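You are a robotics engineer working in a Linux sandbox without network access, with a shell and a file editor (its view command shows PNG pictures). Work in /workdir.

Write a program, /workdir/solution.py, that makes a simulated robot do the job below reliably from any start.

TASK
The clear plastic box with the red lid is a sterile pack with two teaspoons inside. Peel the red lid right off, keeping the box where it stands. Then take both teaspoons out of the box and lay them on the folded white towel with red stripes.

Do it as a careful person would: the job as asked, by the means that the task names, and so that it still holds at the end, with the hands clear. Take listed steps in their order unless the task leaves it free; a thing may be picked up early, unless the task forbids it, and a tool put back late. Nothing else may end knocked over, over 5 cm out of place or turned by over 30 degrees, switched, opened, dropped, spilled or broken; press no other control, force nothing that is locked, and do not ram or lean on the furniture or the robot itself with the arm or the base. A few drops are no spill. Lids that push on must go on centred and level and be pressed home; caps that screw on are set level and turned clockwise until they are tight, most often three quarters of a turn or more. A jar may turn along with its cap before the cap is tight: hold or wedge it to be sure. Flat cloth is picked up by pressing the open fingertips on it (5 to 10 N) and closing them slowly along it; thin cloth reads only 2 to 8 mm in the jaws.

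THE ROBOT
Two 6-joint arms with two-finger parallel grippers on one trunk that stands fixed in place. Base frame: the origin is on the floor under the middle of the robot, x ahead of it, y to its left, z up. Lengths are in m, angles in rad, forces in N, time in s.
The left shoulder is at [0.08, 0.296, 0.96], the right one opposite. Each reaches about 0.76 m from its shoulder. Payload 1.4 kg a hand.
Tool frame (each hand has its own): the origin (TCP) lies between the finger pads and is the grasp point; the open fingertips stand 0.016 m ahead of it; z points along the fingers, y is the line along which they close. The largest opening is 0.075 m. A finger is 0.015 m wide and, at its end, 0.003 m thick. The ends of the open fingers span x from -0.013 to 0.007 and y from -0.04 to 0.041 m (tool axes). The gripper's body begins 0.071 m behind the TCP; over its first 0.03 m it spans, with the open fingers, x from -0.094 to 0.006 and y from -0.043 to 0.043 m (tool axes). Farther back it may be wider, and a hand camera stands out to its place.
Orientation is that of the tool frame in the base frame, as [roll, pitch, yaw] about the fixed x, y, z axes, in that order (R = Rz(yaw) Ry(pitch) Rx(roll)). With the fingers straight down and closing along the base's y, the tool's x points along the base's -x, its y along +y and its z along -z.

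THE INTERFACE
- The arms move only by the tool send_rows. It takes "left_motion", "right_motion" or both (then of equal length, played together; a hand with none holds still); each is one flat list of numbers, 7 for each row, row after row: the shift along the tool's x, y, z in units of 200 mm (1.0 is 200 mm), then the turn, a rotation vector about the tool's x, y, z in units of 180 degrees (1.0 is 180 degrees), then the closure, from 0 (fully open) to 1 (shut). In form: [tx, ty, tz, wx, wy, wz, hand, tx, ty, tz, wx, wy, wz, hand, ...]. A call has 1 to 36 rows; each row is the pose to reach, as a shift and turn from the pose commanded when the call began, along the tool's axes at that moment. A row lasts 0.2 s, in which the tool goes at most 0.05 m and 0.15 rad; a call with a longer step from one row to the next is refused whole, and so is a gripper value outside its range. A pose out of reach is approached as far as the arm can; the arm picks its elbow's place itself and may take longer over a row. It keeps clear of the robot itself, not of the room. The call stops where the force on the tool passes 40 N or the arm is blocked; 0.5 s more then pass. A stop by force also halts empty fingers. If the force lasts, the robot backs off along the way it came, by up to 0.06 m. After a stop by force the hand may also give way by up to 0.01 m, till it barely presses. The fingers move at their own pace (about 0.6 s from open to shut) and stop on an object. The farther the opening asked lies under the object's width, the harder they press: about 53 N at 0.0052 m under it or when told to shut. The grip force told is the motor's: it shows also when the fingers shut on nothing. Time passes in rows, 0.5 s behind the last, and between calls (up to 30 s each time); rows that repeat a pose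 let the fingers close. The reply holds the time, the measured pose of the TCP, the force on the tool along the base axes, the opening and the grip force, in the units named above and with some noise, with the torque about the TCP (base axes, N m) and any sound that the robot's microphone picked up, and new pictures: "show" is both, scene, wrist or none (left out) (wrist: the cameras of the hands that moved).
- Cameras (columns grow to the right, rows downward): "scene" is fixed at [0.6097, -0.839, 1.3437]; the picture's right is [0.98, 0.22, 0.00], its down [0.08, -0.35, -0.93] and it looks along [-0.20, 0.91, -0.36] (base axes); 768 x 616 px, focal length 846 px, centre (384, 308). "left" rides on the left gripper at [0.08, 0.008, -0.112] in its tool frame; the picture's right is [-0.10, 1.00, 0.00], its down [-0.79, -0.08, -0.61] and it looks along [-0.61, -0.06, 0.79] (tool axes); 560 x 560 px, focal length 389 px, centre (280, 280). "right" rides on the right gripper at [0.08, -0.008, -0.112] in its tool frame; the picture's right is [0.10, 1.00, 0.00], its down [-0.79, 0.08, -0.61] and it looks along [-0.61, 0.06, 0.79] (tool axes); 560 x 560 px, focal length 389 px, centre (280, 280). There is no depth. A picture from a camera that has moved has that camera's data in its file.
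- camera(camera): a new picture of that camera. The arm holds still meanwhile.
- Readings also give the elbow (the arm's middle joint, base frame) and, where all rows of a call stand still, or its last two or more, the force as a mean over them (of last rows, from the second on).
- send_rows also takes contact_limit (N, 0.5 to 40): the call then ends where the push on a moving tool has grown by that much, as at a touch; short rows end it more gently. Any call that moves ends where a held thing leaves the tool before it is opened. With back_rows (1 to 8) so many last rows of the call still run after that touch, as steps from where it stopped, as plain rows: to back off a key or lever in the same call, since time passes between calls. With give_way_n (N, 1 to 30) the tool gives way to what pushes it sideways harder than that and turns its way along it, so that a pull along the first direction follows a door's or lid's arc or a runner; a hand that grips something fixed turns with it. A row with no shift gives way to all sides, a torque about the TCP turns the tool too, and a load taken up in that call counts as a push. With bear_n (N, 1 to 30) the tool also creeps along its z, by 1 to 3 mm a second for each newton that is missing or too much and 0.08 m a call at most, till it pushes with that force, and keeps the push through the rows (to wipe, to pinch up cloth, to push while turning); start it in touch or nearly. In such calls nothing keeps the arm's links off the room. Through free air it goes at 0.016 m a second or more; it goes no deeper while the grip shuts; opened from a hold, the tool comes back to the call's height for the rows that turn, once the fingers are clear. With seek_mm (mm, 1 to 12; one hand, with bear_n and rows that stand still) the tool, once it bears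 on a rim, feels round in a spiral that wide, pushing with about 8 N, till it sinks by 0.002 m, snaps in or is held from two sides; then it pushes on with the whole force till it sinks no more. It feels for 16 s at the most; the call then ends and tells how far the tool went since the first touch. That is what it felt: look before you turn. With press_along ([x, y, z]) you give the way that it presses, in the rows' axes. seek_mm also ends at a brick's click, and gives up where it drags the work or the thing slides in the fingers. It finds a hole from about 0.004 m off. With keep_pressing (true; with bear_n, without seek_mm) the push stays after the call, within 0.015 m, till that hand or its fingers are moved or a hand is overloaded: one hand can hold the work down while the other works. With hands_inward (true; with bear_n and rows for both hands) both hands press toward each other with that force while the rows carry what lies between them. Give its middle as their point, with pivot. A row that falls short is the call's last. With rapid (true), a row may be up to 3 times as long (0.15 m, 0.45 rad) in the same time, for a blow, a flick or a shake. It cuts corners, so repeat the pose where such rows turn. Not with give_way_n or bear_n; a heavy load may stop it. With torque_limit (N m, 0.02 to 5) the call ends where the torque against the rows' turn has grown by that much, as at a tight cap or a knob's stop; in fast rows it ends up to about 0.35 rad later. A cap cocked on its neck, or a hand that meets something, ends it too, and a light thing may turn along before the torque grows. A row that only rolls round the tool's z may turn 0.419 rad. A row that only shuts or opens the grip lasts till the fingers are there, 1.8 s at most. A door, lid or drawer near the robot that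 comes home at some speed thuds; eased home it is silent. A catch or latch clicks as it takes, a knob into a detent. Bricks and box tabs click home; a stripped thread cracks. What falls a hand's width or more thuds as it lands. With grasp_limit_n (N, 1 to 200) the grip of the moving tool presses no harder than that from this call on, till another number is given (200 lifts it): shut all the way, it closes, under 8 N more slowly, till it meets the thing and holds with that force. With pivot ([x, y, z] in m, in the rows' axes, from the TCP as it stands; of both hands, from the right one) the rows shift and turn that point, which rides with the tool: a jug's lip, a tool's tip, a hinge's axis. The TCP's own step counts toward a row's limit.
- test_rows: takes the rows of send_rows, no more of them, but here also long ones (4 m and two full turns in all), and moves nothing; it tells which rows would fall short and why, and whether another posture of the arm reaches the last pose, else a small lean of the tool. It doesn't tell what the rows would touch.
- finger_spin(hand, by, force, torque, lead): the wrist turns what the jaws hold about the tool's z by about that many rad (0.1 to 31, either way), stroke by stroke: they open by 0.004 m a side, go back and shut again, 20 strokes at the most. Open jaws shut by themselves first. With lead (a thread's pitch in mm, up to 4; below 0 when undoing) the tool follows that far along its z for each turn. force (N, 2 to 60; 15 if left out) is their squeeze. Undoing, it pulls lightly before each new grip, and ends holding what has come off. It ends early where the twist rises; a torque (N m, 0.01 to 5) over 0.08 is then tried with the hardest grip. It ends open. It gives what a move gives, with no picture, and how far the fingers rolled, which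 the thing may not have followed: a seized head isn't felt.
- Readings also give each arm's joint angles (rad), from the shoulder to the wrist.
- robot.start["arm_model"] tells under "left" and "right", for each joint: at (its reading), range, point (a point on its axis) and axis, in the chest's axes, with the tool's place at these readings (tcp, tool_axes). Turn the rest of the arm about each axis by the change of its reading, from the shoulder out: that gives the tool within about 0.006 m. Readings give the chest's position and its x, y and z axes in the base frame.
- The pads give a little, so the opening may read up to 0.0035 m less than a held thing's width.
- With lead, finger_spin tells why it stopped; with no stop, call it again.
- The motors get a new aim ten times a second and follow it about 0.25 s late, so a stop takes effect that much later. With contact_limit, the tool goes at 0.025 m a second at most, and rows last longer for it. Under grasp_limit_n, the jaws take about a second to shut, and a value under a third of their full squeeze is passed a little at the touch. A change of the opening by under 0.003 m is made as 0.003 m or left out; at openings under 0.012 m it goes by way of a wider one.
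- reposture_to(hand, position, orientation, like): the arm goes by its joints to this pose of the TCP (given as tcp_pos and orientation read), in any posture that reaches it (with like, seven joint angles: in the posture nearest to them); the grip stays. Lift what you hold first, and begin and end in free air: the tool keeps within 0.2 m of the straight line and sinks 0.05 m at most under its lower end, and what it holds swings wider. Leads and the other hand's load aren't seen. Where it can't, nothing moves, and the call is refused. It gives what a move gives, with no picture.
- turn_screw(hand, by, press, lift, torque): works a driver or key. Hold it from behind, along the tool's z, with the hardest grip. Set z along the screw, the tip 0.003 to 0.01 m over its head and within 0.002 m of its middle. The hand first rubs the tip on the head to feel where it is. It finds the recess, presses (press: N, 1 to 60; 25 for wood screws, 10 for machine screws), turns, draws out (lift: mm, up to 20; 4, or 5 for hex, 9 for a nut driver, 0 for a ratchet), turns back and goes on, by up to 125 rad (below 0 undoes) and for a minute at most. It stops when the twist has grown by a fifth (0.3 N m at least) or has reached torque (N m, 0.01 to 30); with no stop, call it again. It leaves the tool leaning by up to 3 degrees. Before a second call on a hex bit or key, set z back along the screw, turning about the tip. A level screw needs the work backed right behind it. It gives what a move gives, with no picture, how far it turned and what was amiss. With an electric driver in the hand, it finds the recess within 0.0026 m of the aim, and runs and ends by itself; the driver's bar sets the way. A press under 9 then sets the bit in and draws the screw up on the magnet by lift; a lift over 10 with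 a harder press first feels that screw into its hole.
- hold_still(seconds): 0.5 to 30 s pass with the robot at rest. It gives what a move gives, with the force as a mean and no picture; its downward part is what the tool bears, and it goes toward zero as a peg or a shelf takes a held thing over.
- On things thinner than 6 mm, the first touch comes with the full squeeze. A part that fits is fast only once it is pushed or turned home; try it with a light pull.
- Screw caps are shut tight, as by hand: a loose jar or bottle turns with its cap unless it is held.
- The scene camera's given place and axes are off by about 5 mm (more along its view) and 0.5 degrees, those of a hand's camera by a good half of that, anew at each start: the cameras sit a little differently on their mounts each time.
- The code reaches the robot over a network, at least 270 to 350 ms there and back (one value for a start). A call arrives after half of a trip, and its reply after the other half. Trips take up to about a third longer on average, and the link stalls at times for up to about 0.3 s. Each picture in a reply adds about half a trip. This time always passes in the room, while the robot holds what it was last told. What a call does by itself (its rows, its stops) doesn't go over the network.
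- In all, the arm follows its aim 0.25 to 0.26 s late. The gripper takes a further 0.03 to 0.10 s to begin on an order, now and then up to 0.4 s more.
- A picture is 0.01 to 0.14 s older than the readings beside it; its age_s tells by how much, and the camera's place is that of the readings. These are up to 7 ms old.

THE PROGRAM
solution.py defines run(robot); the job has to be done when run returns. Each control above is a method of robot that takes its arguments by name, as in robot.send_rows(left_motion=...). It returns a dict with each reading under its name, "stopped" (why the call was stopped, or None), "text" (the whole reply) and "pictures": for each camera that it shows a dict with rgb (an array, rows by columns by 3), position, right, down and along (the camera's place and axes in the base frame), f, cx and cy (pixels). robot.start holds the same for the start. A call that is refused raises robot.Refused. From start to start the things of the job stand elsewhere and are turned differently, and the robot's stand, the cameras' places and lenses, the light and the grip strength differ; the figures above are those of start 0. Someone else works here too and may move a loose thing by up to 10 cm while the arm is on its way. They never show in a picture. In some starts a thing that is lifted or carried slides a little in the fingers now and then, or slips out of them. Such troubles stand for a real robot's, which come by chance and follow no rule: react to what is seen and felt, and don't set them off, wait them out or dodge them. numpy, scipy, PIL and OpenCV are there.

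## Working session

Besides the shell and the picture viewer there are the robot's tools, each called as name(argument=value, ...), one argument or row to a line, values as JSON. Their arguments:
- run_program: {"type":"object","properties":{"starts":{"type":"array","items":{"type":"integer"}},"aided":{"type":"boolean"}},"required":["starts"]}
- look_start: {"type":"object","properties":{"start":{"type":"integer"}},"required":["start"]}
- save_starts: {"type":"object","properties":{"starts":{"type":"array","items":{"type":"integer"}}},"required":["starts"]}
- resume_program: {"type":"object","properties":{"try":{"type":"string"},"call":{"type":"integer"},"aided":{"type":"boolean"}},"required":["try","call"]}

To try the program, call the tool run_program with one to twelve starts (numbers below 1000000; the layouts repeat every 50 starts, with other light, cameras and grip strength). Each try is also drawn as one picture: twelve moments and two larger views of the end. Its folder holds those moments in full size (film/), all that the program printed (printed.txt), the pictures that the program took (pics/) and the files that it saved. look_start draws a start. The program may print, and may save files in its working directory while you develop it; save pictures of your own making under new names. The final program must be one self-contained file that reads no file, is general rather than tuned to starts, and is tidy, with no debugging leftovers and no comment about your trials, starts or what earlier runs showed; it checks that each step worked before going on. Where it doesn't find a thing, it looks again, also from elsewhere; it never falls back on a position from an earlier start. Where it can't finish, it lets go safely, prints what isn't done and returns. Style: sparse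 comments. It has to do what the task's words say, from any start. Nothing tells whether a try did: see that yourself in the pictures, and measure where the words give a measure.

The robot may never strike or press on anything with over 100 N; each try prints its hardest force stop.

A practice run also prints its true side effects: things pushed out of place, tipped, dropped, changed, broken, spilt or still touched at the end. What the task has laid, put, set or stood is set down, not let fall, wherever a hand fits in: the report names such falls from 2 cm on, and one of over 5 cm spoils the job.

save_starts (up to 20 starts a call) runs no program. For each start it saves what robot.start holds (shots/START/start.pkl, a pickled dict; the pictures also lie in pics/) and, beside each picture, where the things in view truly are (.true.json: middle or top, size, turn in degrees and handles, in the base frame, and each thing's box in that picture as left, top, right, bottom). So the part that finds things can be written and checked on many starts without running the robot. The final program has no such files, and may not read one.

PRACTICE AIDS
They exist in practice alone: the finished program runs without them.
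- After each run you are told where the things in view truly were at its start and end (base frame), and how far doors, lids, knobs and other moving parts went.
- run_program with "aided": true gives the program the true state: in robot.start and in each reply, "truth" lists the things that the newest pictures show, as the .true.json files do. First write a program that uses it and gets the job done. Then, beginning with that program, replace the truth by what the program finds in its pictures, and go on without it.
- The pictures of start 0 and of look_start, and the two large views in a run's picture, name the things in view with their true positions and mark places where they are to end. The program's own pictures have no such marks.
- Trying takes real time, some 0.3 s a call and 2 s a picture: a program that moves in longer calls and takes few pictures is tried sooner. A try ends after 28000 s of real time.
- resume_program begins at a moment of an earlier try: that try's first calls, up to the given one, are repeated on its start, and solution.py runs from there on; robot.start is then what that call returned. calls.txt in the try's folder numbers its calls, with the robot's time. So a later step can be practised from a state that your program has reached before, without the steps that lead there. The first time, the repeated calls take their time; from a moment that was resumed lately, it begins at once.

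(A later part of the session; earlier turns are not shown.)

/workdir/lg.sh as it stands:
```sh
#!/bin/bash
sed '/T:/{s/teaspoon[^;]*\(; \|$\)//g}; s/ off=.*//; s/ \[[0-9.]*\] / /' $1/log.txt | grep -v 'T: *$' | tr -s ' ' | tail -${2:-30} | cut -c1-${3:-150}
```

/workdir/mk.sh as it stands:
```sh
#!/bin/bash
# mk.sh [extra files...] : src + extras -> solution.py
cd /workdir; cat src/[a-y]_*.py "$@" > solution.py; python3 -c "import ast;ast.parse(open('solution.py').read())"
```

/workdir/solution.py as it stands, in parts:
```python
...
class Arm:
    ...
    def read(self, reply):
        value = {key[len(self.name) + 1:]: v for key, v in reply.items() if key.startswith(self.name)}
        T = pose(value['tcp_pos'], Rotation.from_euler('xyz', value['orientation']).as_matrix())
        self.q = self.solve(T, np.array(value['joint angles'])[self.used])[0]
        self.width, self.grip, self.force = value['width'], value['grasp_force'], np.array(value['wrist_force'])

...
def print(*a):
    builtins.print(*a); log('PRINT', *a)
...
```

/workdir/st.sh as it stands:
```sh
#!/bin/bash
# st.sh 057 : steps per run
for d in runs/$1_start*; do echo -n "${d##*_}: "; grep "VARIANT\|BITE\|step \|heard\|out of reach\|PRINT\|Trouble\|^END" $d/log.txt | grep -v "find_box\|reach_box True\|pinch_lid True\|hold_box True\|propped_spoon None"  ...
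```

run_program(
  starts=[200,201,202,203,205,206,208,210,216,217],
)

```text
start 200: the program ran to its end; ended at 203 s after 111 calls; force stops 0; side effects: none; picture: runs/060_start200/film.png
truly, at the start (base frame, m): food box middle [0.5, 0.08, 0.93], turned 0.0 degrees; teaspoon middle [0.5, 0.092, 0.912], turned 1.0 degrees; folded tea towel middle [0.527, -0.12, 0.908], turned 149.0 degrees; teaspoon middle [0.5, 0.068, 0.911], turned 1.0 degrees; lid middle [0.5, 0.08, 0.959], turned 0.0 degrees; cutlery drawer middle [0.573, 0.356, 0.726], slid to 0.0 (shut 0.0, open 0.42); mug middle [0.67, 0.265, 0.947], turned -150.0 degrees; mug middle [0.68, 0.14, 0.947], turned 160.0 degrees; crockery cupboard door middle [0.377, -0.232, 0.475], turned to 0.0 degrees (shut 0.0, open 100.0)
truly, at the end (base frame, m): food box middle [0.499, 0.079, 0.93], turned -1.0 degrees; teaspoon middle [0.518, -0.137, 0.924], turned -41.0 degrees; folded tea towel middle [0.527, -0.12, 0.908], turned 149.0 degrees; teaspoon middle [0.538, -0.09, 0.924], turned -35.0 degrees; lid middle [0.517, -0.313, 0.918], turned -34.0 degrees; mug middle [0.67, 0.265, 0.947], turned -150.0 degrees; cutlery drawer middle [0.573, 0.356, 0.726], slid to 0.0 (shut 0.0, open 0.42); side plate middle [0.72, 0.435, 0.91], turned -90.0 degrees
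truly, parts that move: cutlery drawer slides from 0 (shut) to 420 (open) mm: 0 at the start, 0 to 0 on the way, 0 at the end; crockery cupboard door turns from 0 (shut) to 100 (open) degrees: 0 at the start, 0 to 0 on the way, 0 at the end; kettle switch turns from 0 (shut) to 14 (open) degrees: 0 at the start, 0 to 0 on the way, 0 at the end

start 201: the program ran to its end; ended at 213 s after 105 calls; force stops 0; side effects: none; picture: runs/060_start201/film.png
truly, at the start (base frame, m): food box middle [0.55, 0.13, 0.93], turned 0.0 degrees; teaspoon middle [0.55, 0.142, 0.912], turned 1.0 degrees; folded tea towel middle [0.49, -0.191, 0.908], turned -176.0 degrees; teaspoon middle [0.55, 0.118, 0.911], turned 1.0 degrees; lid middle [0.55, 0.13, 0.959], turned 0.0 degrees; cutlery drawer middle [0.623, 0.406, 0.726], slid to 0.0 (shut 0.0, open 0.42); mug middle [0.72, 0.315, 0.947], turned -150.0 degrees; crockery cupboard door middle [0.427, -0.182, 0.475], turned to 0.0 degrees (shut 0.0, open 100.0)
truly, at the end (base frame, m): food box middle [0.55, 0.13, 0.93], turned -3.0 degrees; teaspoon middle [0.471, -0.199, 0.924], turned -49.0 degrees; folded tea towel middle [0.491, -0.192, 0.908], turned -176.0 degrees; teaspoon middle [0.517, -0.167, 0.924], turned -53.0 degrees; mug middle [0.72, 0.315, 0.947], turned -150.0 degrees
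truly, parts that move: cutlery drawer slides from 0 (shut) to 420 (open) mm: 0 at the start, 0 to 0 on the way, 0 at the end; crockery cupboard door turns from 0 (shut) to 100 (open) degrees: 0 at the start, 0 to 0 on the way, 0 at the end; kettle switch turns from 0 (shut) to 14 (open) degrees: 0 at the start, 0 to 0 on the way, 0 at the end

start 202: the program ran to its end; ended at 207 s after 106 calls; force stops 0; side effects: none; picture: runs/060_start202/film.png
truly, at the start (base frame, m): food box middle [0.5, 0.13, 0.93], turned 0.0 degrees; teaspoon middle [0.5, 0.142, 0.912], turned 1.0 degrees; folded tea towel middle [0.465, -0.166, 0.908], turned 66.0 degrees; teaspoon middle [0.5, 0.118, 0.911], turned 1.0 degrees; cutlery drawer middle [0.573, 0.406, 0.726], slid to 0.0 (shut 0.0, open 0.42); lid middle [0.5, 0.13, 0.959], turned 0.0 degrees; mug middle [0.67, 0.315, 0.947], turned -150.0 degrees; mug middle [0.68, 0.19, 0.947], turned 160.0 degrees
truly, at the end (base frame, m): food box middle [0.5, 0.131, 0.93], turned 2.0 degrees; teaspoon middle [0.437, -0.178, 0.924], turned -49.0 degrees; folded tea towel middle [0.461, -0.17, 0.908], turned 68.0 degrees; teaspoon middle [0.465, -0.158, 0.924], turned -54.0 degrees; mug middle [0.67, 0.315, 0.947], turned -150.0 degrees; mug middle [0.68, 0.19, 0.947], turned 160.0 degrees; side plate middle [0.72, 0.485, 0.91], turned -90.0 degrees
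truly, parts that move: cutlery drawer slides from 0 (shut) to 420 (open) mm: 0 at the start, 0 to 0 on the way, 0 at the end; kettle switch turns from 0 (shut) to 14 (open) degrees: 0 at the start, 0 to 0 on the way, 0 at the end

start 203: the program ran to its end; ended at 209 s after 109 calls; force stops 0; side effects: none; picture: runs/060_start203/film.png
truly, at the start (base frame, m): food box middle [0.55, 0.13, 0.93], turned 0.0 degrees; teaspoon middle [0.55, 0.142, 0.912], turned 1.0 degrees; folded tea towel middle [0.472, -0.194, 0.908], turned -26.0 degrees; teaspoon middle [0.55, 0.118, 0.911], turned 1.0 degrees; lid middle [0.55, 0.13, 0.959], turned 0.0 degrees; teaspoon middle [0.562, 0.375, 0.719], turned 0.0 degrees; cutlery drawer middle [0.623, 0.406, 0.726], slid to 0.0 (shut 0.0, open 0.42); turner middle [0.67, 0.233, 0.718], turned 0.0 degrees; cutlery tray middle [0.64, 0.49, 0.733], turned -90.0 degrees; wooden spoon middle [0.67, 0.295, 0.716], turned 0.0 degrees; mug middle [0.72, 0.315, 0.947], turned -150.0 degrees; crockery cupboard door middle [0.427, -0.182, 0.475], turned to 0.0 degrees (shut 0.0, open 100.0)
truly, at the end (base frame, m): food box middle [0.552, 0.131, 0.93], turned 4.0 degrees; teaspoon middle [0.457, -0.194, 0.924], turned -33.0 degrees; folded tea towel middle [0.472, -0.194, 0.908], turned -26.0 degrees; teaspoon middle [0.491, -0.17, 0.924], turned -43.0 degrees; mug middle [0.72, 0.315, 0.947], turned -150.0 degrees
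truly, parts that move: cutlery drawer slides from 0 (shut) to 420 (open) mm: 0 at the start, 0 to 0 on the way, 0 at the end; crockery cupboard door turns from 0 (shut) to 100 (open) degrees: 0 at the start, 0 to 0 on the way, 0 at the end; kettle switch turns from 0 (shut) to 14 (open) degrees: 0 at the start, 0 to 0 on the way, 0 at the end

start 205: the program ran to its end; ended at 201 s after 104 calls; force stops 0; side effects: none; picture: runs/060_start205/film.png
truly, at the start (base frame, m): food box middle [0.5, 0.13, 0.93], turned 0.0 degrees; folded tea towel middle [0.435, -0.205, 0.908], turned -4.0 degrees; teaspoon middle [0.5, 0.118, 0.911], turned 1.0 degrees; cutlery drawer middle [0.573, 0.406, 0.726], slid to 0.0 (shut 0.0, open 0.42); lid middle [0.5, 0.13, 0.959], turned 0.0 degrees; mug middle [0.67, 0.315, 0.947], turned -150.0 degrees; side plate middle [0.72, 0.485, 0.91], turned -90.0 degrees; mug middle [0.68, 0.19, 0.947], turned 160.0 degrees
truly, at the end (base frame, m): food box middle [0.496, 0.131, 0.93], turned -1.0 degrees; teaspoon middle [0.423, -0.215, 0.924], turned -54.0 degrees; folded tea towel middle [0.435, -0.205, 0.908], turned -4.0 degrees; teaspoon middle [0.468, -0.184, 0.924], turned -57.0 degrees; mug middle [0.67, 0.315, 0.947], turned -150.0 degrees; mug middle [0.68, 0.19, 0.947], turned 160.0 degrees; side plate middle [0.72, 0.485, 0.91], turned -90.0 degrees
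truly, parts that move: cutlery drawer slides from 0 (shut) to 420 (open) mm: 0 at the start, 0 to 0 on the way, 0 at the end; kettle switch turns from 0 (shut) to 14 (open) degrees: 0 at the start, 0 to 0 on the way, 0 at the end

start 206: the program ran to its end; ended at 206 s after 105 calls; force stops 0; side effects: none; picture: runs/060_start206/film.png
truly, at the start (base frame, m): food box middle [0.55, 0.13, 0.93], turned 0.0 degrees; teaspoon middle [0.55, 0.142, 0.912], turned 1.0 degrees; folded tea towel middle [0.468, -0.109, 0.908], turned 111.0 degrees; teaspoon middle [0.55, 0.118, 0.911], turned 1.0 degrees; lid middle [0.55, 0.13, 0.959], turned 0.0 degrees; cutlery drawer middle [0.623, 0.406, 0.726], slid to 0.0 (shut 0.0, open 0.42); turner middle [0.67, 0.233, 0.718], turned 0.0 degrees; cutlery tray middle [0.64, 0.49, 0.733], turned -90.0 degrees; wooden spoon middle [0.67, 0.295, 0.716], turned 0.0 degrees; mug middle [0.72, 0.315, 0.947], turned -150.0 degrees; crockery cupboard door middle [0.427, -0.182, 0.475], turned to 0.0 degrees (shut 0.0, open 100.0)
truly, at the end (base frame, m): food box middle [0.55, 0.13, 0.93], turned -2.0 degrees; teaspoon middle [0.473, -0.087, 0.924], turned -44.0 degrees; folded tea towel middle [0.47, -0.111, 0.908], turned 111.0 degrees; teaspoon middle [0.452, -0.125, 0.924], turned -48.0 degrees; mug middle [0.72, 0.315, 0.947], turned -150.0 degrees
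truly, parts that move: cutlery drawer slides from 0 (shut) to 420 (open) mm: 0 at the start, 0 to 0 on the way, 0 at the end; crockery cupboard door turns from 0 (shut) to 100 (open) degrees: 0 at the start, 0 to 0 on the way, 0 at the end; kettle switch turns from 0 (shut) to 14 (open) degrees: 0 at the start, 0 to 0 on the way, 0 at the end

start 208: the program ran to its end; ended at 206 s after 111 calls; force stops 0; side effects: none; picture: runs/060_start208/film.png
truly, at the start (base frame, m): food box middle [0.5, 0.13, 0.93], turned 0.0 degrees; teaspoon middle [0.5, 0.142, 0.912], turned 1.0 degrees; folded tea towel middle [0.454, -0.058, 0.908], turned -78.0 degrees; teaspoon middle [0.5, 0.118, 0.911], turned 1.0 degrees; lid middle [0.5, 0.13, 0.959], turned 0.0 degrees; cutlery drawer middle [0.573, 0.406, 0.726], slid to 0.0 (shut 0.0, open 0.42); mug middle [0.67, 0.315, 0.947], turned -150.0 degrees; mug middle [0.68, 0.19, 0.947], turned 160.0 degrees
truly, at the end (base frame, m): food box middle [0.499, 0.131, 0.93], turned -1.0 degrees; teaspoon middle [0.431, -0.065, 0.924], turned -42.0 degrees; folded tea towel middle [0.454, -0.058, 0.908], turned -78.0 degrees; teaspoon middle [0.467, -0.023, 0.923], turned -46.0 degrees; lid middle [0.498, -0.241, 0.918], turned -28.0 degrees; mug middle [0.67, 0.315, 0.947], turned -150.0 degrees; mug middle [0.68, 0.19, 0.947], turned 160.0 degrees; side plate middle [0.72, 0.485, 0.91], turned -90.0 degrees
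truly, parts that move: cutlery drawer slides from 0 (shut) to 420 (open) mm: 0 at the start, 0 to 0 on the way, 0 at the end

start 210: the program ran to its end; ended at 256 s after 124 calls; force stops 0; side effects: none; picture: runs/060_start210/film.png
truly, at the start (base frame, m): food box middle [0.55, 0.13, 0.93], turned 0.0 degrees; teaspoon middle [0.55, 0.142, 0.912], turned 1.0 degrees; folded tea towel middle [0.597, -0.061, 0.908], turned -2.0 degrees; teaspoon middle [0.55, 0.118, 0.911], turned 1.0 degrees; lid middle [0.55, 0.13, 0.959], turned 0.0 degrees; cutlery drawer middle [0.623, 0.406, 0.726], slid to 0.0 (shut 0.0, open 0.42); turner middle [0.67, 0.233, 0.718], turned 0.0 degrees; cutlery tray middle [0.64, 0.49, 0.733], turned -90.0 degrees; mug middle [0.72, 0.315, 0.947], turned -150.0 degrees; crockery cupboard door middle [0.427, -0.182, 0.475], turned to 0.0 degrees (shut 0.0, open 100.0)
truly, at the end (base frame, m): food box middle [0.554, 0.129, 0.93], turned -6.0 degrees; teaspoon middle [0.614, -0.021, 0.924], turned -21.0 degrees; folded tea towel middle [0.601, -0.064, 0.908], turned -2.0 degrees; teaspoon middle [0.581, -0.068, 0.924], turned -37.0 degrees; lid middle [0.559, -0.243, 0.918], turned -23.0 degrees; mug middle [0.72, 0.315, 0.947], turned -150.0 degrees; cutlery drawer middle [0.623, 0.406, 0.726], slid to 0.0 (shut 0.0, open 0.42)
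truly, parts that move: cutlery drawer slides from 0 (shut) to 420 (open) mm: 0 at the start, 0 to 0 on the way, 0 at the end; crockery cupboard door turns from 0 (shut) to 100 (open) degrees: 0 at the start, 0 to 0 on the way, 0 at the end; kettle switch turns from 0 (shut) to 14 (open) degrees: 0 at the start, 0 to 0 on the way, 0 at the end

start 216: the program ran to its end; ended at 214 s after 109 calls; force stops 0; side effects: none; picture: runs/060_start216/film.png
truly, at the start (base frame, m): food box middle [0.55, 0.13, 0.93], turned 0.0 degrees; teaspoon middle [0.55, 0.142, 0.912], turned 1.0 degrees; folded tea towel middle [0.49, -0.091, 0.908], turned 127.0 degrees; teaspoon middle [0.55, 0.118, 0.911], turned 1.0 degrees; lid middle [0.55, 0.13, 0.959], turned 0.0 degrees; cutlery drawer middle [0.623, 0.406, 0.726], slid to 0.0 (shut 0.0, open 0.42); turner middle [0.67, 0.233, 0.718], turned 0.0 degrees; cutlery tray middle [0.64, 0.49, 0.733], turned -90.0 degrees; wooden spoon middle [0.67, 0.295, 0.716], turned 0.0 degrees; mug middle [0.72, 0.315, 0.947], turned -150.0 degrees; crockery cupboard door middle [0.427, -0.182, 0.475], turned to 0.0 degrees (shut 0.0, open 100.0)
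truly, at the end (base frame, m): food box middle [0.548, 0.129, 0.93], turned -2.0 degrees; teaspoon middle [0.499, -0.062, 0.924], turned -39.0 degrees; folded tea towel middle [0.491, -0.092, 0.908], turned 127.0 degrees; teaspoon middle [0.466, -0.097, 0.924], turned -44.0 degrees; lid middle [0.573, -0.302, 0.918], turned -89.0 degrees; mug middle [0.72, 0.315, 0.947], turned -150.0 degrees
truly, parts that move: cutlery drawer slides from 0 (shut) to 420 (open) mm: 0 at the start, 0 to 0 on the way, 0 at the end; crockery cupboard door turns from 0 (shut) to 100 (open) degrees: 0 at the start, 0 to 0 on the way, 0 at the end

start 217: the program ran to its end; ended at 199 s after 106 calls; force stops 0; side effects: none; picture: runs/060_start217/film.png
truly, at the start (base frame, m): food box middle [0.55, 0.13, 0.93], turned 0.0 degrees; teaspoon middle [0.55, 0.142, 0.912], turned 1.0 degrees; folded tea towel middle [0.497, -0.218, 0.908], turned -103.0 degrees; teaspoon middle [0.55, 0.118, 0.911], turned 1.0 degrees; lid middle [0.55, 0.13, 0.959], turned 0.0 degrees; cutlery drawer middle [0.623, 0.406, 0.726], slid to 0.0 (shut 0.0, open 0.42); turner middle [0.67, 0.233, 0.718], turned 0.0 degrees; cutlery tray middle [0.64, 0.49, 0.733], turned -90.0 degrees; mug middle [0.72, 0.315, 0.947], turned -150.0 degrees; crockery cupboard door middle [0.427, -0.182, 0.475], turned to 0.0 degrees (shut 0.0, open 100.0)
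truly, at the end (base frame, m): food box middle [0.55, 0.128, 0.93], turned -1.0 degrees; teaspoon middle [0.479, -0.233, 0.924], turned -48.0 degrees; folded tea towel middle [0.497, -0.218, 0.908], turned -103.0 degrees; teaspoon middle [0.506, -0.204, 0.924], turned -51.0 degrees; mug middle [0.72, 0.315, 0.947], turned -150.0 degrees
truly, parts that move: cutlery drawer slides from 0 (shut) to 420 (open) mm: 0 at the start, 0 to 0 on the way, 0 at the end; crockery cupboard door turns from 0 (shut) to 100 (open) degrees: 0 at the start, 0 to 0 on the way, 0 at the end
```

```bash
cd /workdir; ./st.sh 060 400 | grep .; python3 dev/sum.py 060 | cut -c1-260; ./lg.sh runs/060_start210 62 150 | grep -v "park/"
```

```text
start200:  heard: pop;pop_lid True;free_lid True;lid_is_off True [ 516. -316.] -38;lay_spoon True;lay_spoon True;
start201:  heard: pop;pop_lid True;free_lid True;lid_is_off True [688. -76.] 82;lay_spoon True;lay_spoon True;
start202:  heard: pop;pop_lid True;free_lid True;lid_is_off True [620. -60.] -90;lay_spoon True;lay_spoon True;
start203:  heard: pop;pop_lid True;free_lid True;lid_is_off True [664. -96.] 75;lay_spoon True;lay_spoon True;
start205:  heard: pop;pop_lid True;free_lid True;lid_is_off True [640. -52.] -90;lay_spoon True;lay_spoon True;
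start206:  heard: pop;pop_lid True;free_lid True;lid_is_off True [684. -80.] 82;lay_spoon True;lay_spoon True;
start208:  heard: pop;pop_lid True;free_lid True;lid_is_off True [ 504. -244.] -30;lay_spoon True;lay_spoon True;
start210:  heard: pop;pop_lid True;free_lid True;lid_is_off True [ 548. -240.] -23;lay_spoon False; left OOR: row 1 (row 1: the arm can't take that pose from this posture; short by 0.0 m and 0.052 rad);lay_spoon True;lay_spoon True;
start216:  heard: pop;pop_lid True;free_lid True;lid_is_off True [ 564. -304.] -90;lay_spoon True;lay_spoon True;
start217:  heard: pop;pop_lid True;free_lid True;lid_is_off True [680. -80.] -90;lay_spoon True;lay_spoon True;
060_start200 hold 68.0 69.8 pulls 8 tilt 0 free 67.0  | lay_lid/move:left | (left, 0, 54) 0.43 F; (left, 0, 54) 0.53 F z25/43 z24/45 | | l:60F,54F,38F r:59F,32F,25F l:46F,28F,25F r:58F,54F,39F
060_start201 hold 68.0 70.3 pulls 6 tilt 0 free 70.3  | lay_lid/move:left | (left, 0, 54) 0.56 F; (left, 0, 54) 0.54 F z26/41 z27/41 | | l:62F,56F r:53F,20F,20F l:43F,23F,20F r:54F,52F,50F
060_start202 hold 70.4 pulls 7 tilt 0 free 72.6  | open_hand/jaws:left lay_lid/move:left | (left, 0, 54) 0.56 F; (left, 0, 54) 0.53 F z28/49 z26/49 | | l:58F,56F,24F r:57F,24F,24F l:43F,24F,21F r:56F,45F,34F
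060_start203 hold 66.8 69.6 pulls 6 tilt 0 free 64.8  | lay_lid/move:left | (left, 0, 54) 0.59 F; (left, 0, 54) 0.55 F z31/40 z26/41 | | l:63F,59F r:62F,22F,16F r:58F l:51F,32F,24F r:60F,53F,47F
060_start205 hold 69.2 pulls 7 tilt 0 free 70.0  | lay_lid/move:left | (left, 0, 54) 0.60 F; (left, 0, 54) 0.58 F z28/45 z26/45 | | l:60F,53F,24F r:56F,30F,23F l:49F,27F,21F r:53F,52F,51F
060_start206 hold 68.3 pulls 7 tilt 0 free 66.7  | lay_lid/move:left | (left, 0, 54) 0.55 F; (left, 0, 54) 0.45 F z25/53 z25/53 | | l:52F,42F,30F r:58F,40F,26F l:41F,28F,26F r:59F,54F,34F
060_start208 hold 67.2 70.2 pulls 8 tilt 0 free 69.0  | lay_lid/move:left | (left, 0, 54) 0.59 F; (left, 0, 54) 0.51 F z25/54 z22/54 | | l:53F,38F,26F r:55F,31F,25F l:40F,27F,19F r:56F,53F,39F
060_start210 hold 67.5 69.3 pulls 8 tilt 0 free 64.2 BAD lay_spoon | lay_lid/move:left carry_spoon/move:left | (left, 0, 54) 0.58 F; (left, 0, 54) 0.54 F; (left, 0, 54) 0.59 F z32/42 z28/43 | | l:63F,58F,18F l:49F,45F,37F r:50F,27F,26F l:58F,25F,23F r:49F,46F,
060_start216 hold 69.8 pulls 5 tilt 0 free 69.9  | lay_lid/move:left | (left, 0, 54) 0.60 F; (left, 0, 54) 0.52 F z25/54 z27/53 | | l:61F,55F,20F r:53F,29F,21F r:48F,30F,16F l:57F,26F l:44F,29F,25F r:49F,48F,28F
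060_start217 hold 68.0 69.4 pulls 7 tilt 0 free 67.0  | lay_lid/move:left | (left, 0, 54) 0.62 F; (left, 0, 54) 0.59 F z29/34 z27/35 | | l:66F,58F,19F r:53F,21F l:49F,19F r:51F,50F,24F
#68 look_at/move R tip=[ -71. -381.7 148.5] dip=68 lead=[ 0.3 0.9 -1.2] F=[-6. -0.7 -4.1] w=74.7 g=0 
#71 look_at/move L tip=[-69.3 26. 145.3] dip=64 lead=[ 1.4 -2.3 -2.8] F=[-1.2 1.2 -0.6] w=75.0 g=0 
 step lid_is_off True [ 548. -240.] -23
 step propped_spoon None
#73 look_at/move L tip=[-67.8 25.6 145.4] dip=64 lead=[ 1.2 -2.4 -6.1] F=[-0.8 0.8 1.3] w=75.0 g=0 
 spoons left 0.63 [553.1 144.6] -3 F | 0.58 [549.8 119. ] -3 F | 0.18 [491.8 61.5] -28 F 
#75 take_spoon/move L tip=[-54.4 5. 95.7] dip=54 lead=[-1.8 -1.4 4.1] F=[-0.1 1.3 -2.2] w=48.0 g=0 
#77 take_spoon/move L tip=[ 8.9 10.4 35.7] dip=54 lead=[0.4 0.8 5.5] F=[ 6. -3.7 1. ] w=18.0 g=0 
#78 take_spoon/move L tip=[ 9.7 7.6 10.1] dip=53 lead=[-1.7 0.7 -6.6] F=[ 2.2 -0.3 2.8] w=18.0 g=0 
#79 take_spoon/jaws L tip=[10. 8.2 10.2] dip=53 lead=[-2. 0.1 -6.8] F=[ 0.4 -0.9 1.9] w=5.1 g=23 
 take ('left', 0, 54) refit 0.58 [ 3. -0.5 0.2] F
#80 carry_spoon/move L tip=[11.4 7.9 64.9] dip=53 lead=[0. 0. 0.] F=[ 0.8 -0.6 -0.4] w=0.0 g=40 stopped in row 7 (left hand): the held thing left the 
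 step lay_spoon False
#81 look_at/move L tip=[-71.9 -7.6 147.2] dip=64 lead=[-2.8 -1.3 2.5] F=[-5.9 3.2 -5.3] w=0.0 g=41 
#83 look_at/move L tip=[-62.6 36.3 144.6] dip=64 lead=[ 0.4 0.4 -2.2] F=[-4.2 1.2 -2.8] w=0.0 g=40 
 step propped_spoon None
#85 look_at/move L tip=[-66.1 31.7 139.8] dip=65 lead=[-1.4 -1.5 5.7] F=[ 0.5 -0.7 -1.5] w=0.0 g=40 
 spoons left 0.49 [552.6 135.4] 17 F | 0.45 [553.1 122.1] 1 F | 0.37 [551.2 105.2] 3 F 
#87 take_spoon/move L tip=[-56.5 0.2 98.2] dip=54 lead=[-2.3 -2.1 1.4] F=[ 5.5 -1.9 1.8] w=18.0 g=0 
#89 take_spoon/move L tip=[ 6.3 -12. 43.1] dip=53 lead=[-0.2 1.1 -5.5] F=[ 2. -1.2 1.8] w=18.0 g=0 
#90 take_spoon/move L tip=[ 8.7 -14.6 17.6] dip=52 lead=[ -3.6 1.6 -14.8] F=[ 1.2 -0.4 2.8] w=18.0 g=0 
#91 take_spoon/jaws L tip=[ 9. -13.8 15.8] dip=52 lead=[-3.5 0.9 -8.7] F=[ 2. -0.6 3.7] w=4.5 g=22 
 take ('left', 0, 54) refit 0.54 [ 4.4 -2.1 -8.2] F
#92 carry_spoon/move L tip=[ 7.7 -14. 78.6] dip=52 lead=[ 1.5 -0.3 3.7] F=[-2.5 1.2 -2.3] w=4.5 g=23 
#93 carry_spoon/move L tip=[ -22.9 -188.4 60.6] dip=45 lead=[-0.5 -1.8 3.3] F=[ 3.7 -2.6 1.4] w=4.5 g=22 
 see_towel left True 0.36 [582. -46.] 0
#95 carry_spoon/move L tip=[ 26.5 -201.5 49.8] dip=42 lead=[ 0.9 2.3 -2.8] F=[ 2.7 -2.2 1.6] w=4.5 g=23 
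#96 carry_spoon/move L tip=[ 30.5 -203.1 31.6] dip=42 lead=[ -4.5 7.3 -16.7] F=[ 4.7 -4.4 3.7] w=4.5 g=22 
#97 lay_spoon/jaws L tip=[ 30. -203.6 32.3] dip=42 lead=[ -1.9 6.3 -15.5] F=[-1.6 1.8 -0.9] w=18.3 g=0 
 left hand out of reach, approached as far as the arm can: row 1 (row 1: the arm can't take that pose from this posture; short by 0.0 m and 0.052 rad)
#98 lay_spoon/move L tip=[ 15.3 -194. 47.5] dip=42 lead=[ 3.2 0.3 15.1] F=[ 3.3 -2.7 -1.2] w=18.3 g=0 
 step lay_spoon True
#100 look_at/move R tip=[ -56.6 -218.5 132. ] dip=56 lead=[ 1.9 2.2 -1.3] F=[-6.4 -3. -3.1] w=74.7 g=0 
 see_towel right True 0.58 [586. -66.] 1
 spoons right 0.50 [574.3 -66.2] -31 F | 0.27 [ 747. -177.1] 179 F | 0.26 [ 612.4 -146.7] -174 F 
#103 look_at/move L tip=[-73.7 -9.8 153.8] dip=63 lead=[ 0.7 2.7 -12.5] F=[-5.7 4.3 -5.7] w=18.3 g=0 
#105 look_at/move L tip=[-65.5 32.3 142. ] dip=65 lead=[3.1 4.4 0.3] F=[-5.7 1. -3.5] w=18.3 g=0 
 step propped_spoon None
#107 look_at/move L tip=[-72.5 31.6 137.7] dip=66 lead=[0.4 0.7 7.6] F=[ 5.9 -1.3 3.1] w=18.3 g=0 
 spoons left 0.58 [553.5 134.3] -2 F | 0.25 [507.1 22.8] -87 F | 0.23 [517.5 -22.2] 82 F 
#109 take_spoon/move L tip=[-64.1 1.8 96.4] dip=54 lead=[0.6 0.5 3.3] F=[ 1.6 -1.2 -0.3] w=18.3 g=0 
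#111 take_spoon/move L tip=[ 0. 1.2 39.4] dip=54 lead=[2.3 2.3 1.8] F=[ 4.5 -3. 0.8] w=18.3 g=0 
#112 take_spoon/move L tip=[ 1.8 1.1 13.2] dip=54 lead=[ 0.6 4.6 -10.4] F=[ 1.1 -0.6 1.1] w=18.3 g=0 
#113 take_spoon/jaws L tip=[ 3. 0.8 12.4] dip=53 lead=[-0.8 5.1 -9.6] F=[-3. 2. 0.2] w=5.1 g=23 
 take ('left', 0, 54) refit 0.59 [-1. -0. 0.7] F
#114 carry_spoon/move L tip=[ 2.2 1.4 85.2] dip=53 lead=[ 2.2 2.2 -2.9] F=[-3.8 2. -2. ] w=5.1 g=22 
#115 carry_spoon/move L tip=[ 22.3 -149.4 62.3] dip=42 lead=[ 2. 3. -5.6] F=[ 1.3 -1.5 1.1] w=5.1 g=23 
 see_towel left True 0.37 [588. -48.] 1
#117 carry_spoon/move L tip=[ 58.9 -156.8 55.1] dip=41 lead=[-0.4 1.5 -7.9] F=[-10.9 6.8 -3.4] w=5.1 g=22 
#118 carry_spoon/move L tip=[ 58.6 -154.2 28.5] dip=43 lead=[ -0.6 5.1 -13.7] F=[ 2.4 -1.1 1.2] w=5.1 g=22 
#119 lay_spoon/jaws L tip=[ 58.1 -153.5 27.7] dip=43 lead=[ -0. 4.4 -12.8] F=[-3.4 2.9 0.1] w=18.0 g=0 
#120 lay_spoon/move L tip=[ 49.4 -151.5 55.4] dip=43 lead=[-0.9 1.9 6.5] F=[ 9.9 -5.9 0.4] w=18.0 g=0 
 step lay_spoon True
#122 look_at/move R tip=[ -48.6 -220.1 135.2] dip=56 lead=[ 0.6 2.3 -4.5] F=[-5.5 -3.1 -3.8] w=74.7 g=0 
 see_towel right True 0.53 [586. -66.] 0
 spoons right 0.49 [574.1 -66.3] -31 F | 0.46 [642.8 -20.3] -15 F | 0.44 [613.8 -25.4] -24 F 
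```

View /workdir/runs/060_start202/film.png

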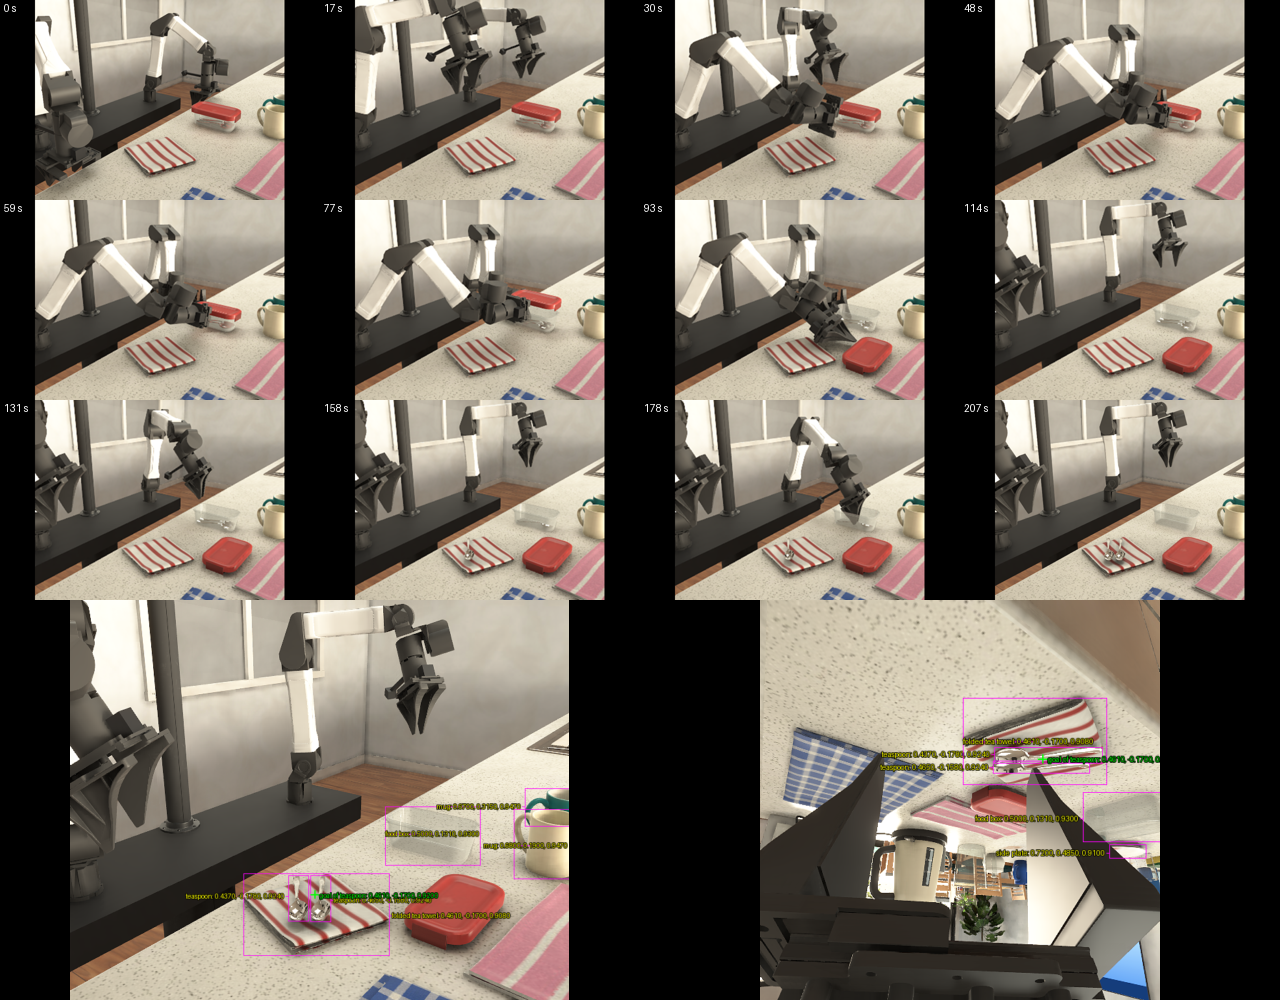

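```bash
cd /workdir; cat src/b_vis.py src/c_spoon.py; ./mk.sh; python3 - <<'E'
import ast,re,collections
s=open('/workdir/solution.py').read(); t=ast.parse(s)
words=collections.Counter(re.findall(r'[A-Za-z_]\w*',s))
for n in ast.walk(t):
    if isinstance(n,(ast.FunctionDef,ast.ClassDef)) and words[n.name]<2: print('unused def',n.name)
    if isinstance(n,ast.Attribute) and isinstance(n.ctx,ast.Store) and words[n.attr]<2: print('unused attr',n.attr)
    if isinstance(n,ast.FunctionDef):
        st={x.id for x in ast.walk(n) if isinstance(x,ast.Name) and isinstance(x.ctx,ast.Store)}|{a.arg for a in n.args.args}
        ld={x.id for x in ast.walk(n) if isinstance(x,ast.Name) and isinstance(x.ctx,ast.Load)}
        if st-ld-{'_','self'}: print('unused local',n.name,st-ld-{'_','self'})
for n in t.body:
    if isinstance(n,ast.Assign):
        for x in ast.walk(n.targets[0]):
            if isinstance(x,ast.Name) and words[x.id]<2: print('unused const',x.id)
E
```

```text
# Pictures

def project(pic, C, points):
    Q = (points - C[:3, 3]) @ C[:3, :3]
    return Q[:, :2] / np.maximum(Q[:, 2:], 0.01) * pic['f'] + [pic['cx'] - 0.5, pic['cy'] - 0.5]


def redness(rgb):
    r, g, b = cv2.split(cv2.GaussianBlur(rgb.astype(np.float32), (0, 0), 0.7))
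    return (r - np.maximum(g, b) - 0.7 * np.maximum(g - b, 0)) / (r + 12)


class TopView:
    """A level grid at height z round a point, onto which pictures are laid."""

    def __init__(self, middle, half, z, cell):
        self.cell = cell
        xs, ys = (m + np.arange(-h, h, cell) for m, h in zip(middle, half))
        self.xy = np.dstack(np.meshgrid(xs, ys))
        self.points = np.column_stack([self.xy.reshape(-1, 2), np.full(xs.size * ys.size, z)])

    def lay(self, pic, C, image):
        uv = project(pic, C, self.points).astype(np.float32).reshape(self.xy.shape)
        return cv2.remap(image, uv[..., 0], uv[..., 1], cv2.INTER_LINEAR)

    def match(self, image, pattern, radius, yaws):
        """Best score and place of a pattern, given as weights over a thing's own x and y."""
        n = int(radius / self.cell)
        X, Y = np.meshgrid(*[np.arange(-n, n + 1) * self.cell] * 2)
        best = (-np.inf, None)
        for yaw in yaws:
            c, s = np.cos(yaw), np.sin(yaw)
            weights = pattern(c * X + s * Y, c * Y - s * X).astype(np.float32)
            _, score, _, (i, j) = cv2.minMaxLoc(cv2.filter2D(image, -1, weights, borderType=cv2.BORDER_CONSTANT))
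            if score > best[0]:
                best = (score, place(*self.xy[j, i], yaw))
        return best


def rounded(x, y, a, b, r):
    """Signed distance from a rounded rectangle."""
    dx, dy = np.abs(x) - a + r, np.abs(y) - b + r
    return np.hypot(np.maximum(dx, 0), np.maximum(dy, 0)) + np.minimum(np.maximum(dx, dy), 0) - r


def outside(T, shape, xy):
    """Signed distance of points from the outline of a thing that lies at T."""
    return rounded(*np.moveaxis((xy - T[:2, 3]) @ T[:2, :2], -1, 0), *shape)


def red_mask(pic):
    return np.clip((redness(pic['rgb']) - 0.15) / 0.25, 0, 1)


# The lid and its box

BOX, BOX_FLOOR, BOX_TOP = (0.081, 0.045, 0.026), 0.004, 0.061
LID = (0.0845, 0.0486, 0.030)
LID_TABS, LID_LOW, LID_TOP = 0.0409, 0.0508, 0.068
LID_HEIGHT = LID_TOP - LID_TABS
LID_MIDDLE = pose([0, 0, 0.06])


def lid_parts():
    a, b, r = LID
    t = np.concatenate([np.linspace(k, k + 1, 7) for k in range(4)]) * np.pi / 2
    corners = np.repeat([(1, 1), (-1, 1), (-1, -1), (1, -1)], 7, axis=0) * [a - r, b - r]
    body = np.vstack([np.column_stack([corners + (r - inset) * np.column_stack([np.cos(t), np.sin(t)]), np.full(28, z)])
                      for inset, z in ((0, LID_LOW), (0, 0.065), (0.0014, 0.0671), (0.0045, LID_TOP))])
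    tab = np.array([(x, y, z) for x in (0.0828, 0.0843) for y in (-0.0247, 0.0247) for z in (LID_TABS, 0.065)])
    return [body, tab, tab * [-1, 1, 1]]


def lid_pattern(x, y):
    d = rounded(x, y, *LID)
    inside, ring = d < -0.004, (d > 0.008) & (d < 0.03)
    return inside / inside.sum() - ring / ring.sum()


def spot_lid(pic, C, top=COUNTER + LID_TOP):
    views = [TopView(WORKPLACE, (0.35, 0.7), z, 0.004) for z in (top - 0.002, top - 0.016)]
    red = np.minimum(*[view.lay(pic, C, red_mask(pic)) for view in views])
    score, T = views[0].match(red, lid_pattern, 0.12, np.radians(np.arange(-90, 90, 7.5)))
    return T if score > 0.45 else None


def aim_at_lid(pic, C):
    """Turn the camera till the lid's expected silhouette covers the red patch that is most like it."""
    uv = project(pic, C, lid_parts()[0])
    corner, size = uv.min(0) - 16, np.ptp(uv, axis=0) + 32
    if size.max() > 1000:
        return C
    shape = np.zeros((size[::-1] / 2).astype(int), np.float32)
    cv2.fillConvexPoly(shape, cv2.convexHull(((uv - corner) / 2).astype(np.int32)), 1)
    ring = cv2.dilate(shape, np.ones((13, 13))) - shape
    red = cv2.resize(red_mask(pic), None, fx=0.5, fy=0.5, interpolation=cv2.INTER_AREA)
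    score = cv2.filter2D(red, -1, shape / shape.sum() - ring / ring.sum(), borderType=cv2.BORDER_CONSTANT)
    expected, found = (unit([u - pic['cx'], v - pic['cy'], pic['f']])
                       for u, v in (corner + size / 2, 2 * np.array(cv2.minMaxLoc(score)[3])))
    return C @ pose([0, 0, 0], spin(np.cross(found, expected)))


def lid_outline(pic, C):
    """Points on the lid's silhouette, with their outward normals in the picture."""
    hulls = []
    for P in lid_parts():
        uv = project(pic, C, P).astype(np.float32)
        k = cv2.convexHull(uv, returnPoints=False)[:, 0]
        hulls.append((P[k], uv[k]))
    points, normals = [], []
    for P, uv in hulls:
        d = np.roll(uv, -1, 0) - uv
        length = np.linalg.norm(d, axis=1)
        run = np.r_[0, np.cumsum(length)]
        s = np.arange(2, min(run[-1], 4000), 4.0)
        i = np.searchsorted(run, s, 'right') - 1
        t = ((s - run[i]) / length[i])[:, None]
        X = P[i] * (1 - t) + np.roll(P, -1, 0)[i] * t
        q = project(pic, C, X)
        n = np.column_stack([d[i, 1], -d[i, 0]]) / length[i, None]
        n *= np.sign(((q - uv.mean(0)) * n).sum(1))[:, None]
        keep = np.array([all(cv2.pointPolygonTest(other, (float(u), float(v)), False) < 0
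                             for _, other in hulls if other is not uv) for u, v in q + 1.5 * n], bool)
        points.append(X[keep])
        normals.append(n[keep])
    return np.vstack(points), np.vstack(normals)


def red_edges(red, contrast, q, n, reach):
    """Where the red ends along each normal, and whether such an edge was found."""
    s = np.arange(-reach - 2, reach + 2.01, 0.5)
    xy = q[:, None] + s[None, :, None] * n[:, None]
    v, d = (map_coordinates(image, [xy[..., 1], xy[..., 0]], order=1, cval=np.nan) for image in (red, contrast))
    drop = np.nan_to_num(v[:, :-8] - v[:, 8:]) * (v[:, :-8] > 0.22) * (v[:, 8:] < 0.3)
    rows, k = np.arange(len(q)), np.argmax(drop * (1 - 0.5 * (s[4:-4] / reach) ** 2), 1)
    w = d[rows[:, None], k[:, None] + np.arange(9)]
    step = w[:, 0] - w[:, -1]
    part = np.clip((w - w[:, -1:]) / np.maximum(step, 1)[:, None], 0, 1)
    offset = np.nan_to_num(s[k] + 0.5 * (part.sum(1) - 0.5))
    return q + offset[:, None] * n, (drop[rows, k] > 0.18) & (step > 12)


def fit_lid(pic, guess):
    """The share of the outline that fits, the camera's pose in the box's frame and its covariance."""
    rgb = pic['rgb'].astype(np.float32)
    red, contrast = redness(rgb), cv2.GaussianBlur(rgb[..., 0] - rgb[..., 1], (0, 0), 0.7)
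    spread, y = np.array([0.02] * 3 + [0.06] * 3), np.zeros(6)

    def camera(y):
        return LID_MIDDLE @ motion(y * spread) @ np.linalg.inv(LID_MIDDLE) @ guess

    for reach in (16, 11, 7, 4, 3, 3):
        X, n = lid_outline(pic, camera(y))
        edge, found = red_edges(red, contrast, project(pic, camera(y), X), n, reach)
        if found.sum() < 20:
            return 0.0, None, None

        def misfit(y):
            return np.r_[((project(pic, camera(y), X[found]) - edge[found]) * n[found]).sum(1), y]

        fit = least_squares(misfit, y, loss='cauchy', f_scale=max(0.6, reach / 5), max_nfev=15)
        y = fit.x
    J = fit.jac[:-6] / spread
    information = J.T @ J * 60 / found.sum() + np.diag(0.1 / spread ** 2)
    return (np.abs(fit.fun[:-6]) < 1.2).sum() / len(X), camera(y), np.linalg.inv(information)


# The towel

TOWEL = (0.079, 0.082, 0.002)
TOWEL_TOP = 0.017


def towel_pattern(x, y):
    wave = np.cos(2 * np.pi * x / 0.0328) * (np.abs(y) < 0.076)
    stripes, gaps = np.maximum(wave - 0.4, 0) * (np.abs(x) < 0.08), np.maximum(-wave, 0) * (np.abs(x) < 0.066)
    return stripes / stripes.sum() - gaps / gaps.sum()


def spot_towel(pic, C):
    red, z = red_mask(pic), COUNTER + TOWEL_TOP
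    view = TopView(WORKPLACE, (0.3, 0.65), z, 0.004)
    _, T = view.match(view.lay(pic, C, red), towel_pattern, 0.14, np.radians(np.arange(-90, 90, 5)))
    view = TopView(T[:2, 3], (0.15, 0.15), z, 0.002)
    return view.match(view.lay(pic, C, red), towel_pattern, 0.14, yaw_of(T) + np.radians(np.arange(-4, 5)))


# The open fingertips in the left hand's picture; the right one's is its mirror image

FINGERTIPS = [
    ((0.004, -0.040, 0.008), [(179.6, 239.8), (174.3, 238.4), (171.1, 240.4), (141.8, 281.4), (136.8, 286.9),
                              (117.4, 305.4), (187.3, 305.4), (186.2, 262.4)]),
    ((0.004, 0.040, 0.008), [(380.4, 222.8), (378.3, 247.2), (382.6, 285.4), (434.4, 285.4), (434.4, 271.8),
                             (417.9, 257.8), (388.1, 222.1), (384.3, 220.9)])]


def fingertip_shifts(pic, side):
    """For each fingertip that stands out clearly: its place on the tool and how far it is off in the picture."""
    def peak(a, b, c):
        return 0.5 * (a - c) / min(a - 2 * b + c, -1e-6)

    grey = np.log(pic['rgb'][:, ::side, 0].astype(np.float32) + 8)
    for point, outline in FINGERTIPS:
        outline = np.array(outline)
        u, v = outline[np.argmin(outline[:, 1])].astype(int) - [35, 12]
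        shape = np.ones((56 * 8, 70 * 8), np.float32)
        cv2.fillPoly(shape, [np.round((outline - [u, v] + 0.5) * 8 - 0.5).astype(np.int32)], 0)
        shape = cv2.GaussianBlur(cv2.resize(shape, (70, 56), interpolation=cv2.INTER_AREA), (0, 0), 0.8)
        score = cv2.matchTemplate(grey[v - 25:v + 81, u - 25:u + 95], shape, cv2.TM_CCOEFF_NORMED)
        j, i = np.array(np.unravel_index(score[1:-1, 1:-1].argmax(), (49, 49))) + 1
        if score[j, i] > 0.85:
            shift = [side * (i - 25 + peak(*score[j, i - 1:i + 2])), j - 25 + peak(*score[j - 1:j + 2, i])]
            yield np.array([point]) * [1, side, 1], np.array(shift)


# The counter

def bare_counter(view, pic, C):
    """Where the picture shows the counter's own pale colour."""
    rgb = cv2.medianBlur(view.lay(pic, C, pic['rgb']), 5).astype(np.float32) + 4
    light, tint = rgb.mean(2), np.log(rgb[..., ::2] / rgb[..., 1:2])
    near = (light > 60) & (np.linalg.norm(view.xy - C[:2, 3], axis=2) < 0.45)
    if not near.any():
        return near
    pale = near & (light >= np.median(light[near]))
    return (light > 0.6 * np.median(light[pale])) & (np.abs(tint - np.median(tint[pale], 0)).max(2) < 0.07)


# The spoons; a spoon's place is (x, y, yaw), with the bowl ahead

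BOWL_AT, HANDLE_END = 0.047, -0.07
ABOVE_FINGERS = 212


def spoon_model():
    """Six edges of 16 points (rim, handle's sides, their flanks, beyond the ends), points just ahead, inner points."""
    def rim(t, scale=1.0):
        c, s = np.cos(t), np.sin(t)
        return np.column_stack([BOWL_AT + 0.022 * scale * c, 0.0135 * scale * s, 0.008 - 0.002 * c])

    def edge(x, side, out=0.0):
        knots = [HANDLE_END, -0.055, -0.02, 0.01, 0.022]
        return np.column_stack([x, side * (out + np.interp(x, knots, [0.0034, 0.0036, 0.0028, 0.0021, 0.0021])),
                                np.interp(x, knots, [0.002, 0.004, 0.01, 0.0135, 0.013])])

    t, x = (np.arange(16) + 0.5) * np.pi / 8, np.linspace(-0.066, 0.018, 16)
    beyond = np.r_[np.linspace(-0.09, -0.076, 8), np.linspace(0.078, 0.092, 8)]
    edges = [np.vstack([rim(t + 10 * d), *(edge(x + d, side, out) for out in (0, 0.005) for side in (1, -1)),
                        edge(beyond + d, (-1) ** np.arange(16)) * [1, 1, 0.3]]) for d in (0, 0.001)]
    return *edges, np.vstack([rim(t[::2], 0.75), rim(t[1::2], 0.4), edge(x, 0)])


SPOON_EDGES, SPOON_AHEAD, SPOON_INSIDE = spoon_model()


def lying(places, floor, props, P):
    """Where a spoon's own points are at each of the places; its bowl and its end lie props above the floor."""
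    along = np.column_stack([np.cos(places[:, 2]), np.sin(places[:, 2])])
    bowl, end = (floor(places[:, :2] + x * along) + up for x, up in zip((BOWL_AT, HANDLE_END), props))
    slope = (bowl - end) / (BOWL_AT - HANDLE_END)
    turns = Rotation.from_euler('ZY', np.column_stack([places[:, 2], -np.arcsin(slope)])).as_matrix()
    return np.column_stack([places[:, :2], end - HANDLE_END * slope])[:, None] + P @ turns.transpose(0, 2, 1)


class SpoonFinder:
    """Steel is colourless and glints; edges are kept as complex numbers of twice their normal's angle."""

    def __init__(self, pic, C, floor):
        self.pic, self.C, self.floor, self.props = pic, C, floor, (0.0, 0.0)
        rgb = cv2.GaussianBlur(pic['rgb'][:ABOVE_FINGERS].astype(np.float32), (0, 0), 0.6) + 20
        light, tint = np.log(rgb[..., 0]), np.log(rgb[..., ::2] / rgb[..., 1:2])
        g = (cv2.Sobel(light, -1, 1, 0) + 1j * cv2.Sobel(light, -1, 0, 1)) / 8
        level = 2 * np.median(np.abs(g)) + 1e-3
        colour = np.abs(tint - np.median(tint, (0, 1))).max(2)
        dark = cv2.morphologyEx((rgb.max(2) < 85).astype(np.uint8), cv2.MORPH_OPEN, np.ones((9, 9)))
        self.plain = np.clip((0.3 - colour) / 0.12, 0, 1) * (1 - dark)
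        g *= cv2.dilate(dark, np.ones((7, 7))) == 0
        edges, strong = (g * g / (np.abs(g) ** 2 + (k * level) ** 2) for k in (1, 3))
        self.edges = gaussian_filter(edges, 0.9)
        strong *= cv2.erode(self.plain, np.ones((3, 3)))
        self.glints = gaussian_filter(np.abs(strong), 3) - 0.7 * np.abs(gaussian_filter(strong, 3))

    def pixels(self, places, P):
        points = lying(places, self.floor, self.props, P)
        return project(self.pic, self.C, points.reshape(-1, 3)).reshape(len(places), -1, 2)

    def parts(self, places):
        def sample(image, uv):
            u, v = np.moveaxis(np.clip(np.round(uv), -1, np.array(image.shape[::-1])).astype(int), -1, 0)
            return np.pad(image, (0, 1))[v, u].reshape(len(places), -1, 16)

        edges, ahead, inside = (self.pixels(places, P) for P in (SPOON_EDGES, SPOON_AHEAD, SPOON_INSIDE))
        across = np.exp(-2j * np.angle((ahead - edges) @ [1j, -1])).reshape(len(places), -1, 16)
        return np.column_stack([(sample(self.edges, edges) * across).real.mean(2),
                                sample(self.glints, inside)[:, 0].mean(1), sample(self.plain, inside).mean(2)])

    def score(self, places):
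        rim, one, other, flank, other_flank, beyond, glints, bowl, handle = self.parts(places).T
        clutter = np.maximum(flank + other_flank, 0) / 2 + np.maximum(beyond, 0) / 2
        sides = 0.7 * np.minimum(one, other) + 0.3 * np.maximum(one, other)
        return np.prod(np.maximum([rim + 0.2, sides - clutter, glints * 2], 0), 0) ** (1 / 3) * bowl * handle

    def fit(self, bowl, yaw=0.0, spread=180):
        """The score and place of the best spoon with its bowl near a point."""
        for along, across, turns in (([0], np.arange(-8, 9, 1.3), np.arange(-spread, spread, 1.2)),
                                     (np.arange(-12, 13, 2), np.arange(-2, 3), np.arange(-2, 2.1, 0.5)),
                                     (np.arange(-3, 4), np.arange(-1, 1.1, 0.25), np.arange(-1, 1.1, 0.25))):
            a, b, turn = (grid.ravel() for grid in np.meshgrid(along, across, yaw + np.radians(turns)))
            bowls = bowl @ [1, 1j] + (a + 1j * b) * np.exp(1j * turn) / 1000
            middles = bowls - BOWL_AT * np.exp(1j * turn)
            places = np.column_stack([middles.real, middles.imag, turn])
            scores = self.score(places)
            k = scores.argmax()
            bowl, yaw = np.array([bowls[k].real, bowls[k].imag]), turn[k]
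        return scores[k], places[k]

    def search(self, middle, half, most=12):
        """Scores and places of the spoons whose bowls lie in a square round a point, best first."""
        view, fits = TopView(middle, (half, half), 0.0, 0.003), []
        view.points[:, 2] = self.floor(view.points[:, :2]) + self.props[0] + 0.008
        bowls = gaussian_filter(view.lay(self.pic, self.C, self.glints.astype(np.float32)), 2.5)
        while len(fits) < most and bowls.max() > 0.05:
            xy = view.xy.reshape(-1, 2)[bowls.argmax()]
            fits.append(self.fit(xy))
            bowls[np.linalg.norm(view.xy - xy, axis=2) < 0.017] = 0
        found = []
        for score, spot in sorted(fits, key=lambda fit: -fit[0]):
            if all(spoon_gap(bowl_of(spot)[None], other, 0.075) > 0.014 for _, other in found):
                found.append((score, spot))
        return found


def spoon_line(spot, xs):
    return spot[:2] + np.outer(xs, [np.cos(spot[2]), np.sin(spot[2])])


def bowl_of(spot):
    return spoon_line(spot, [BOWL_AT])[0]


def spoon_gap(points, spot, length=0.06):
    """The least distance of the points from a spoon's axis."""
    return np.linalg.norm(points[:, None] - spoon_line(spot, np.linspace(-0.07, length, 30)), axis=2).min()


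def same_spoon(a, b):
    D = np.linalg.inv(place(*a)) @ place(*b)
    return abs(D[0, 3]) < 0.035 and abs(D[1, 3]) < 0.016 and abs(yaw_of(D)) < 0.35
```

```bash
cd /workdir; ./mk.sh dev/dbg.py
```

```text
(no output)
```

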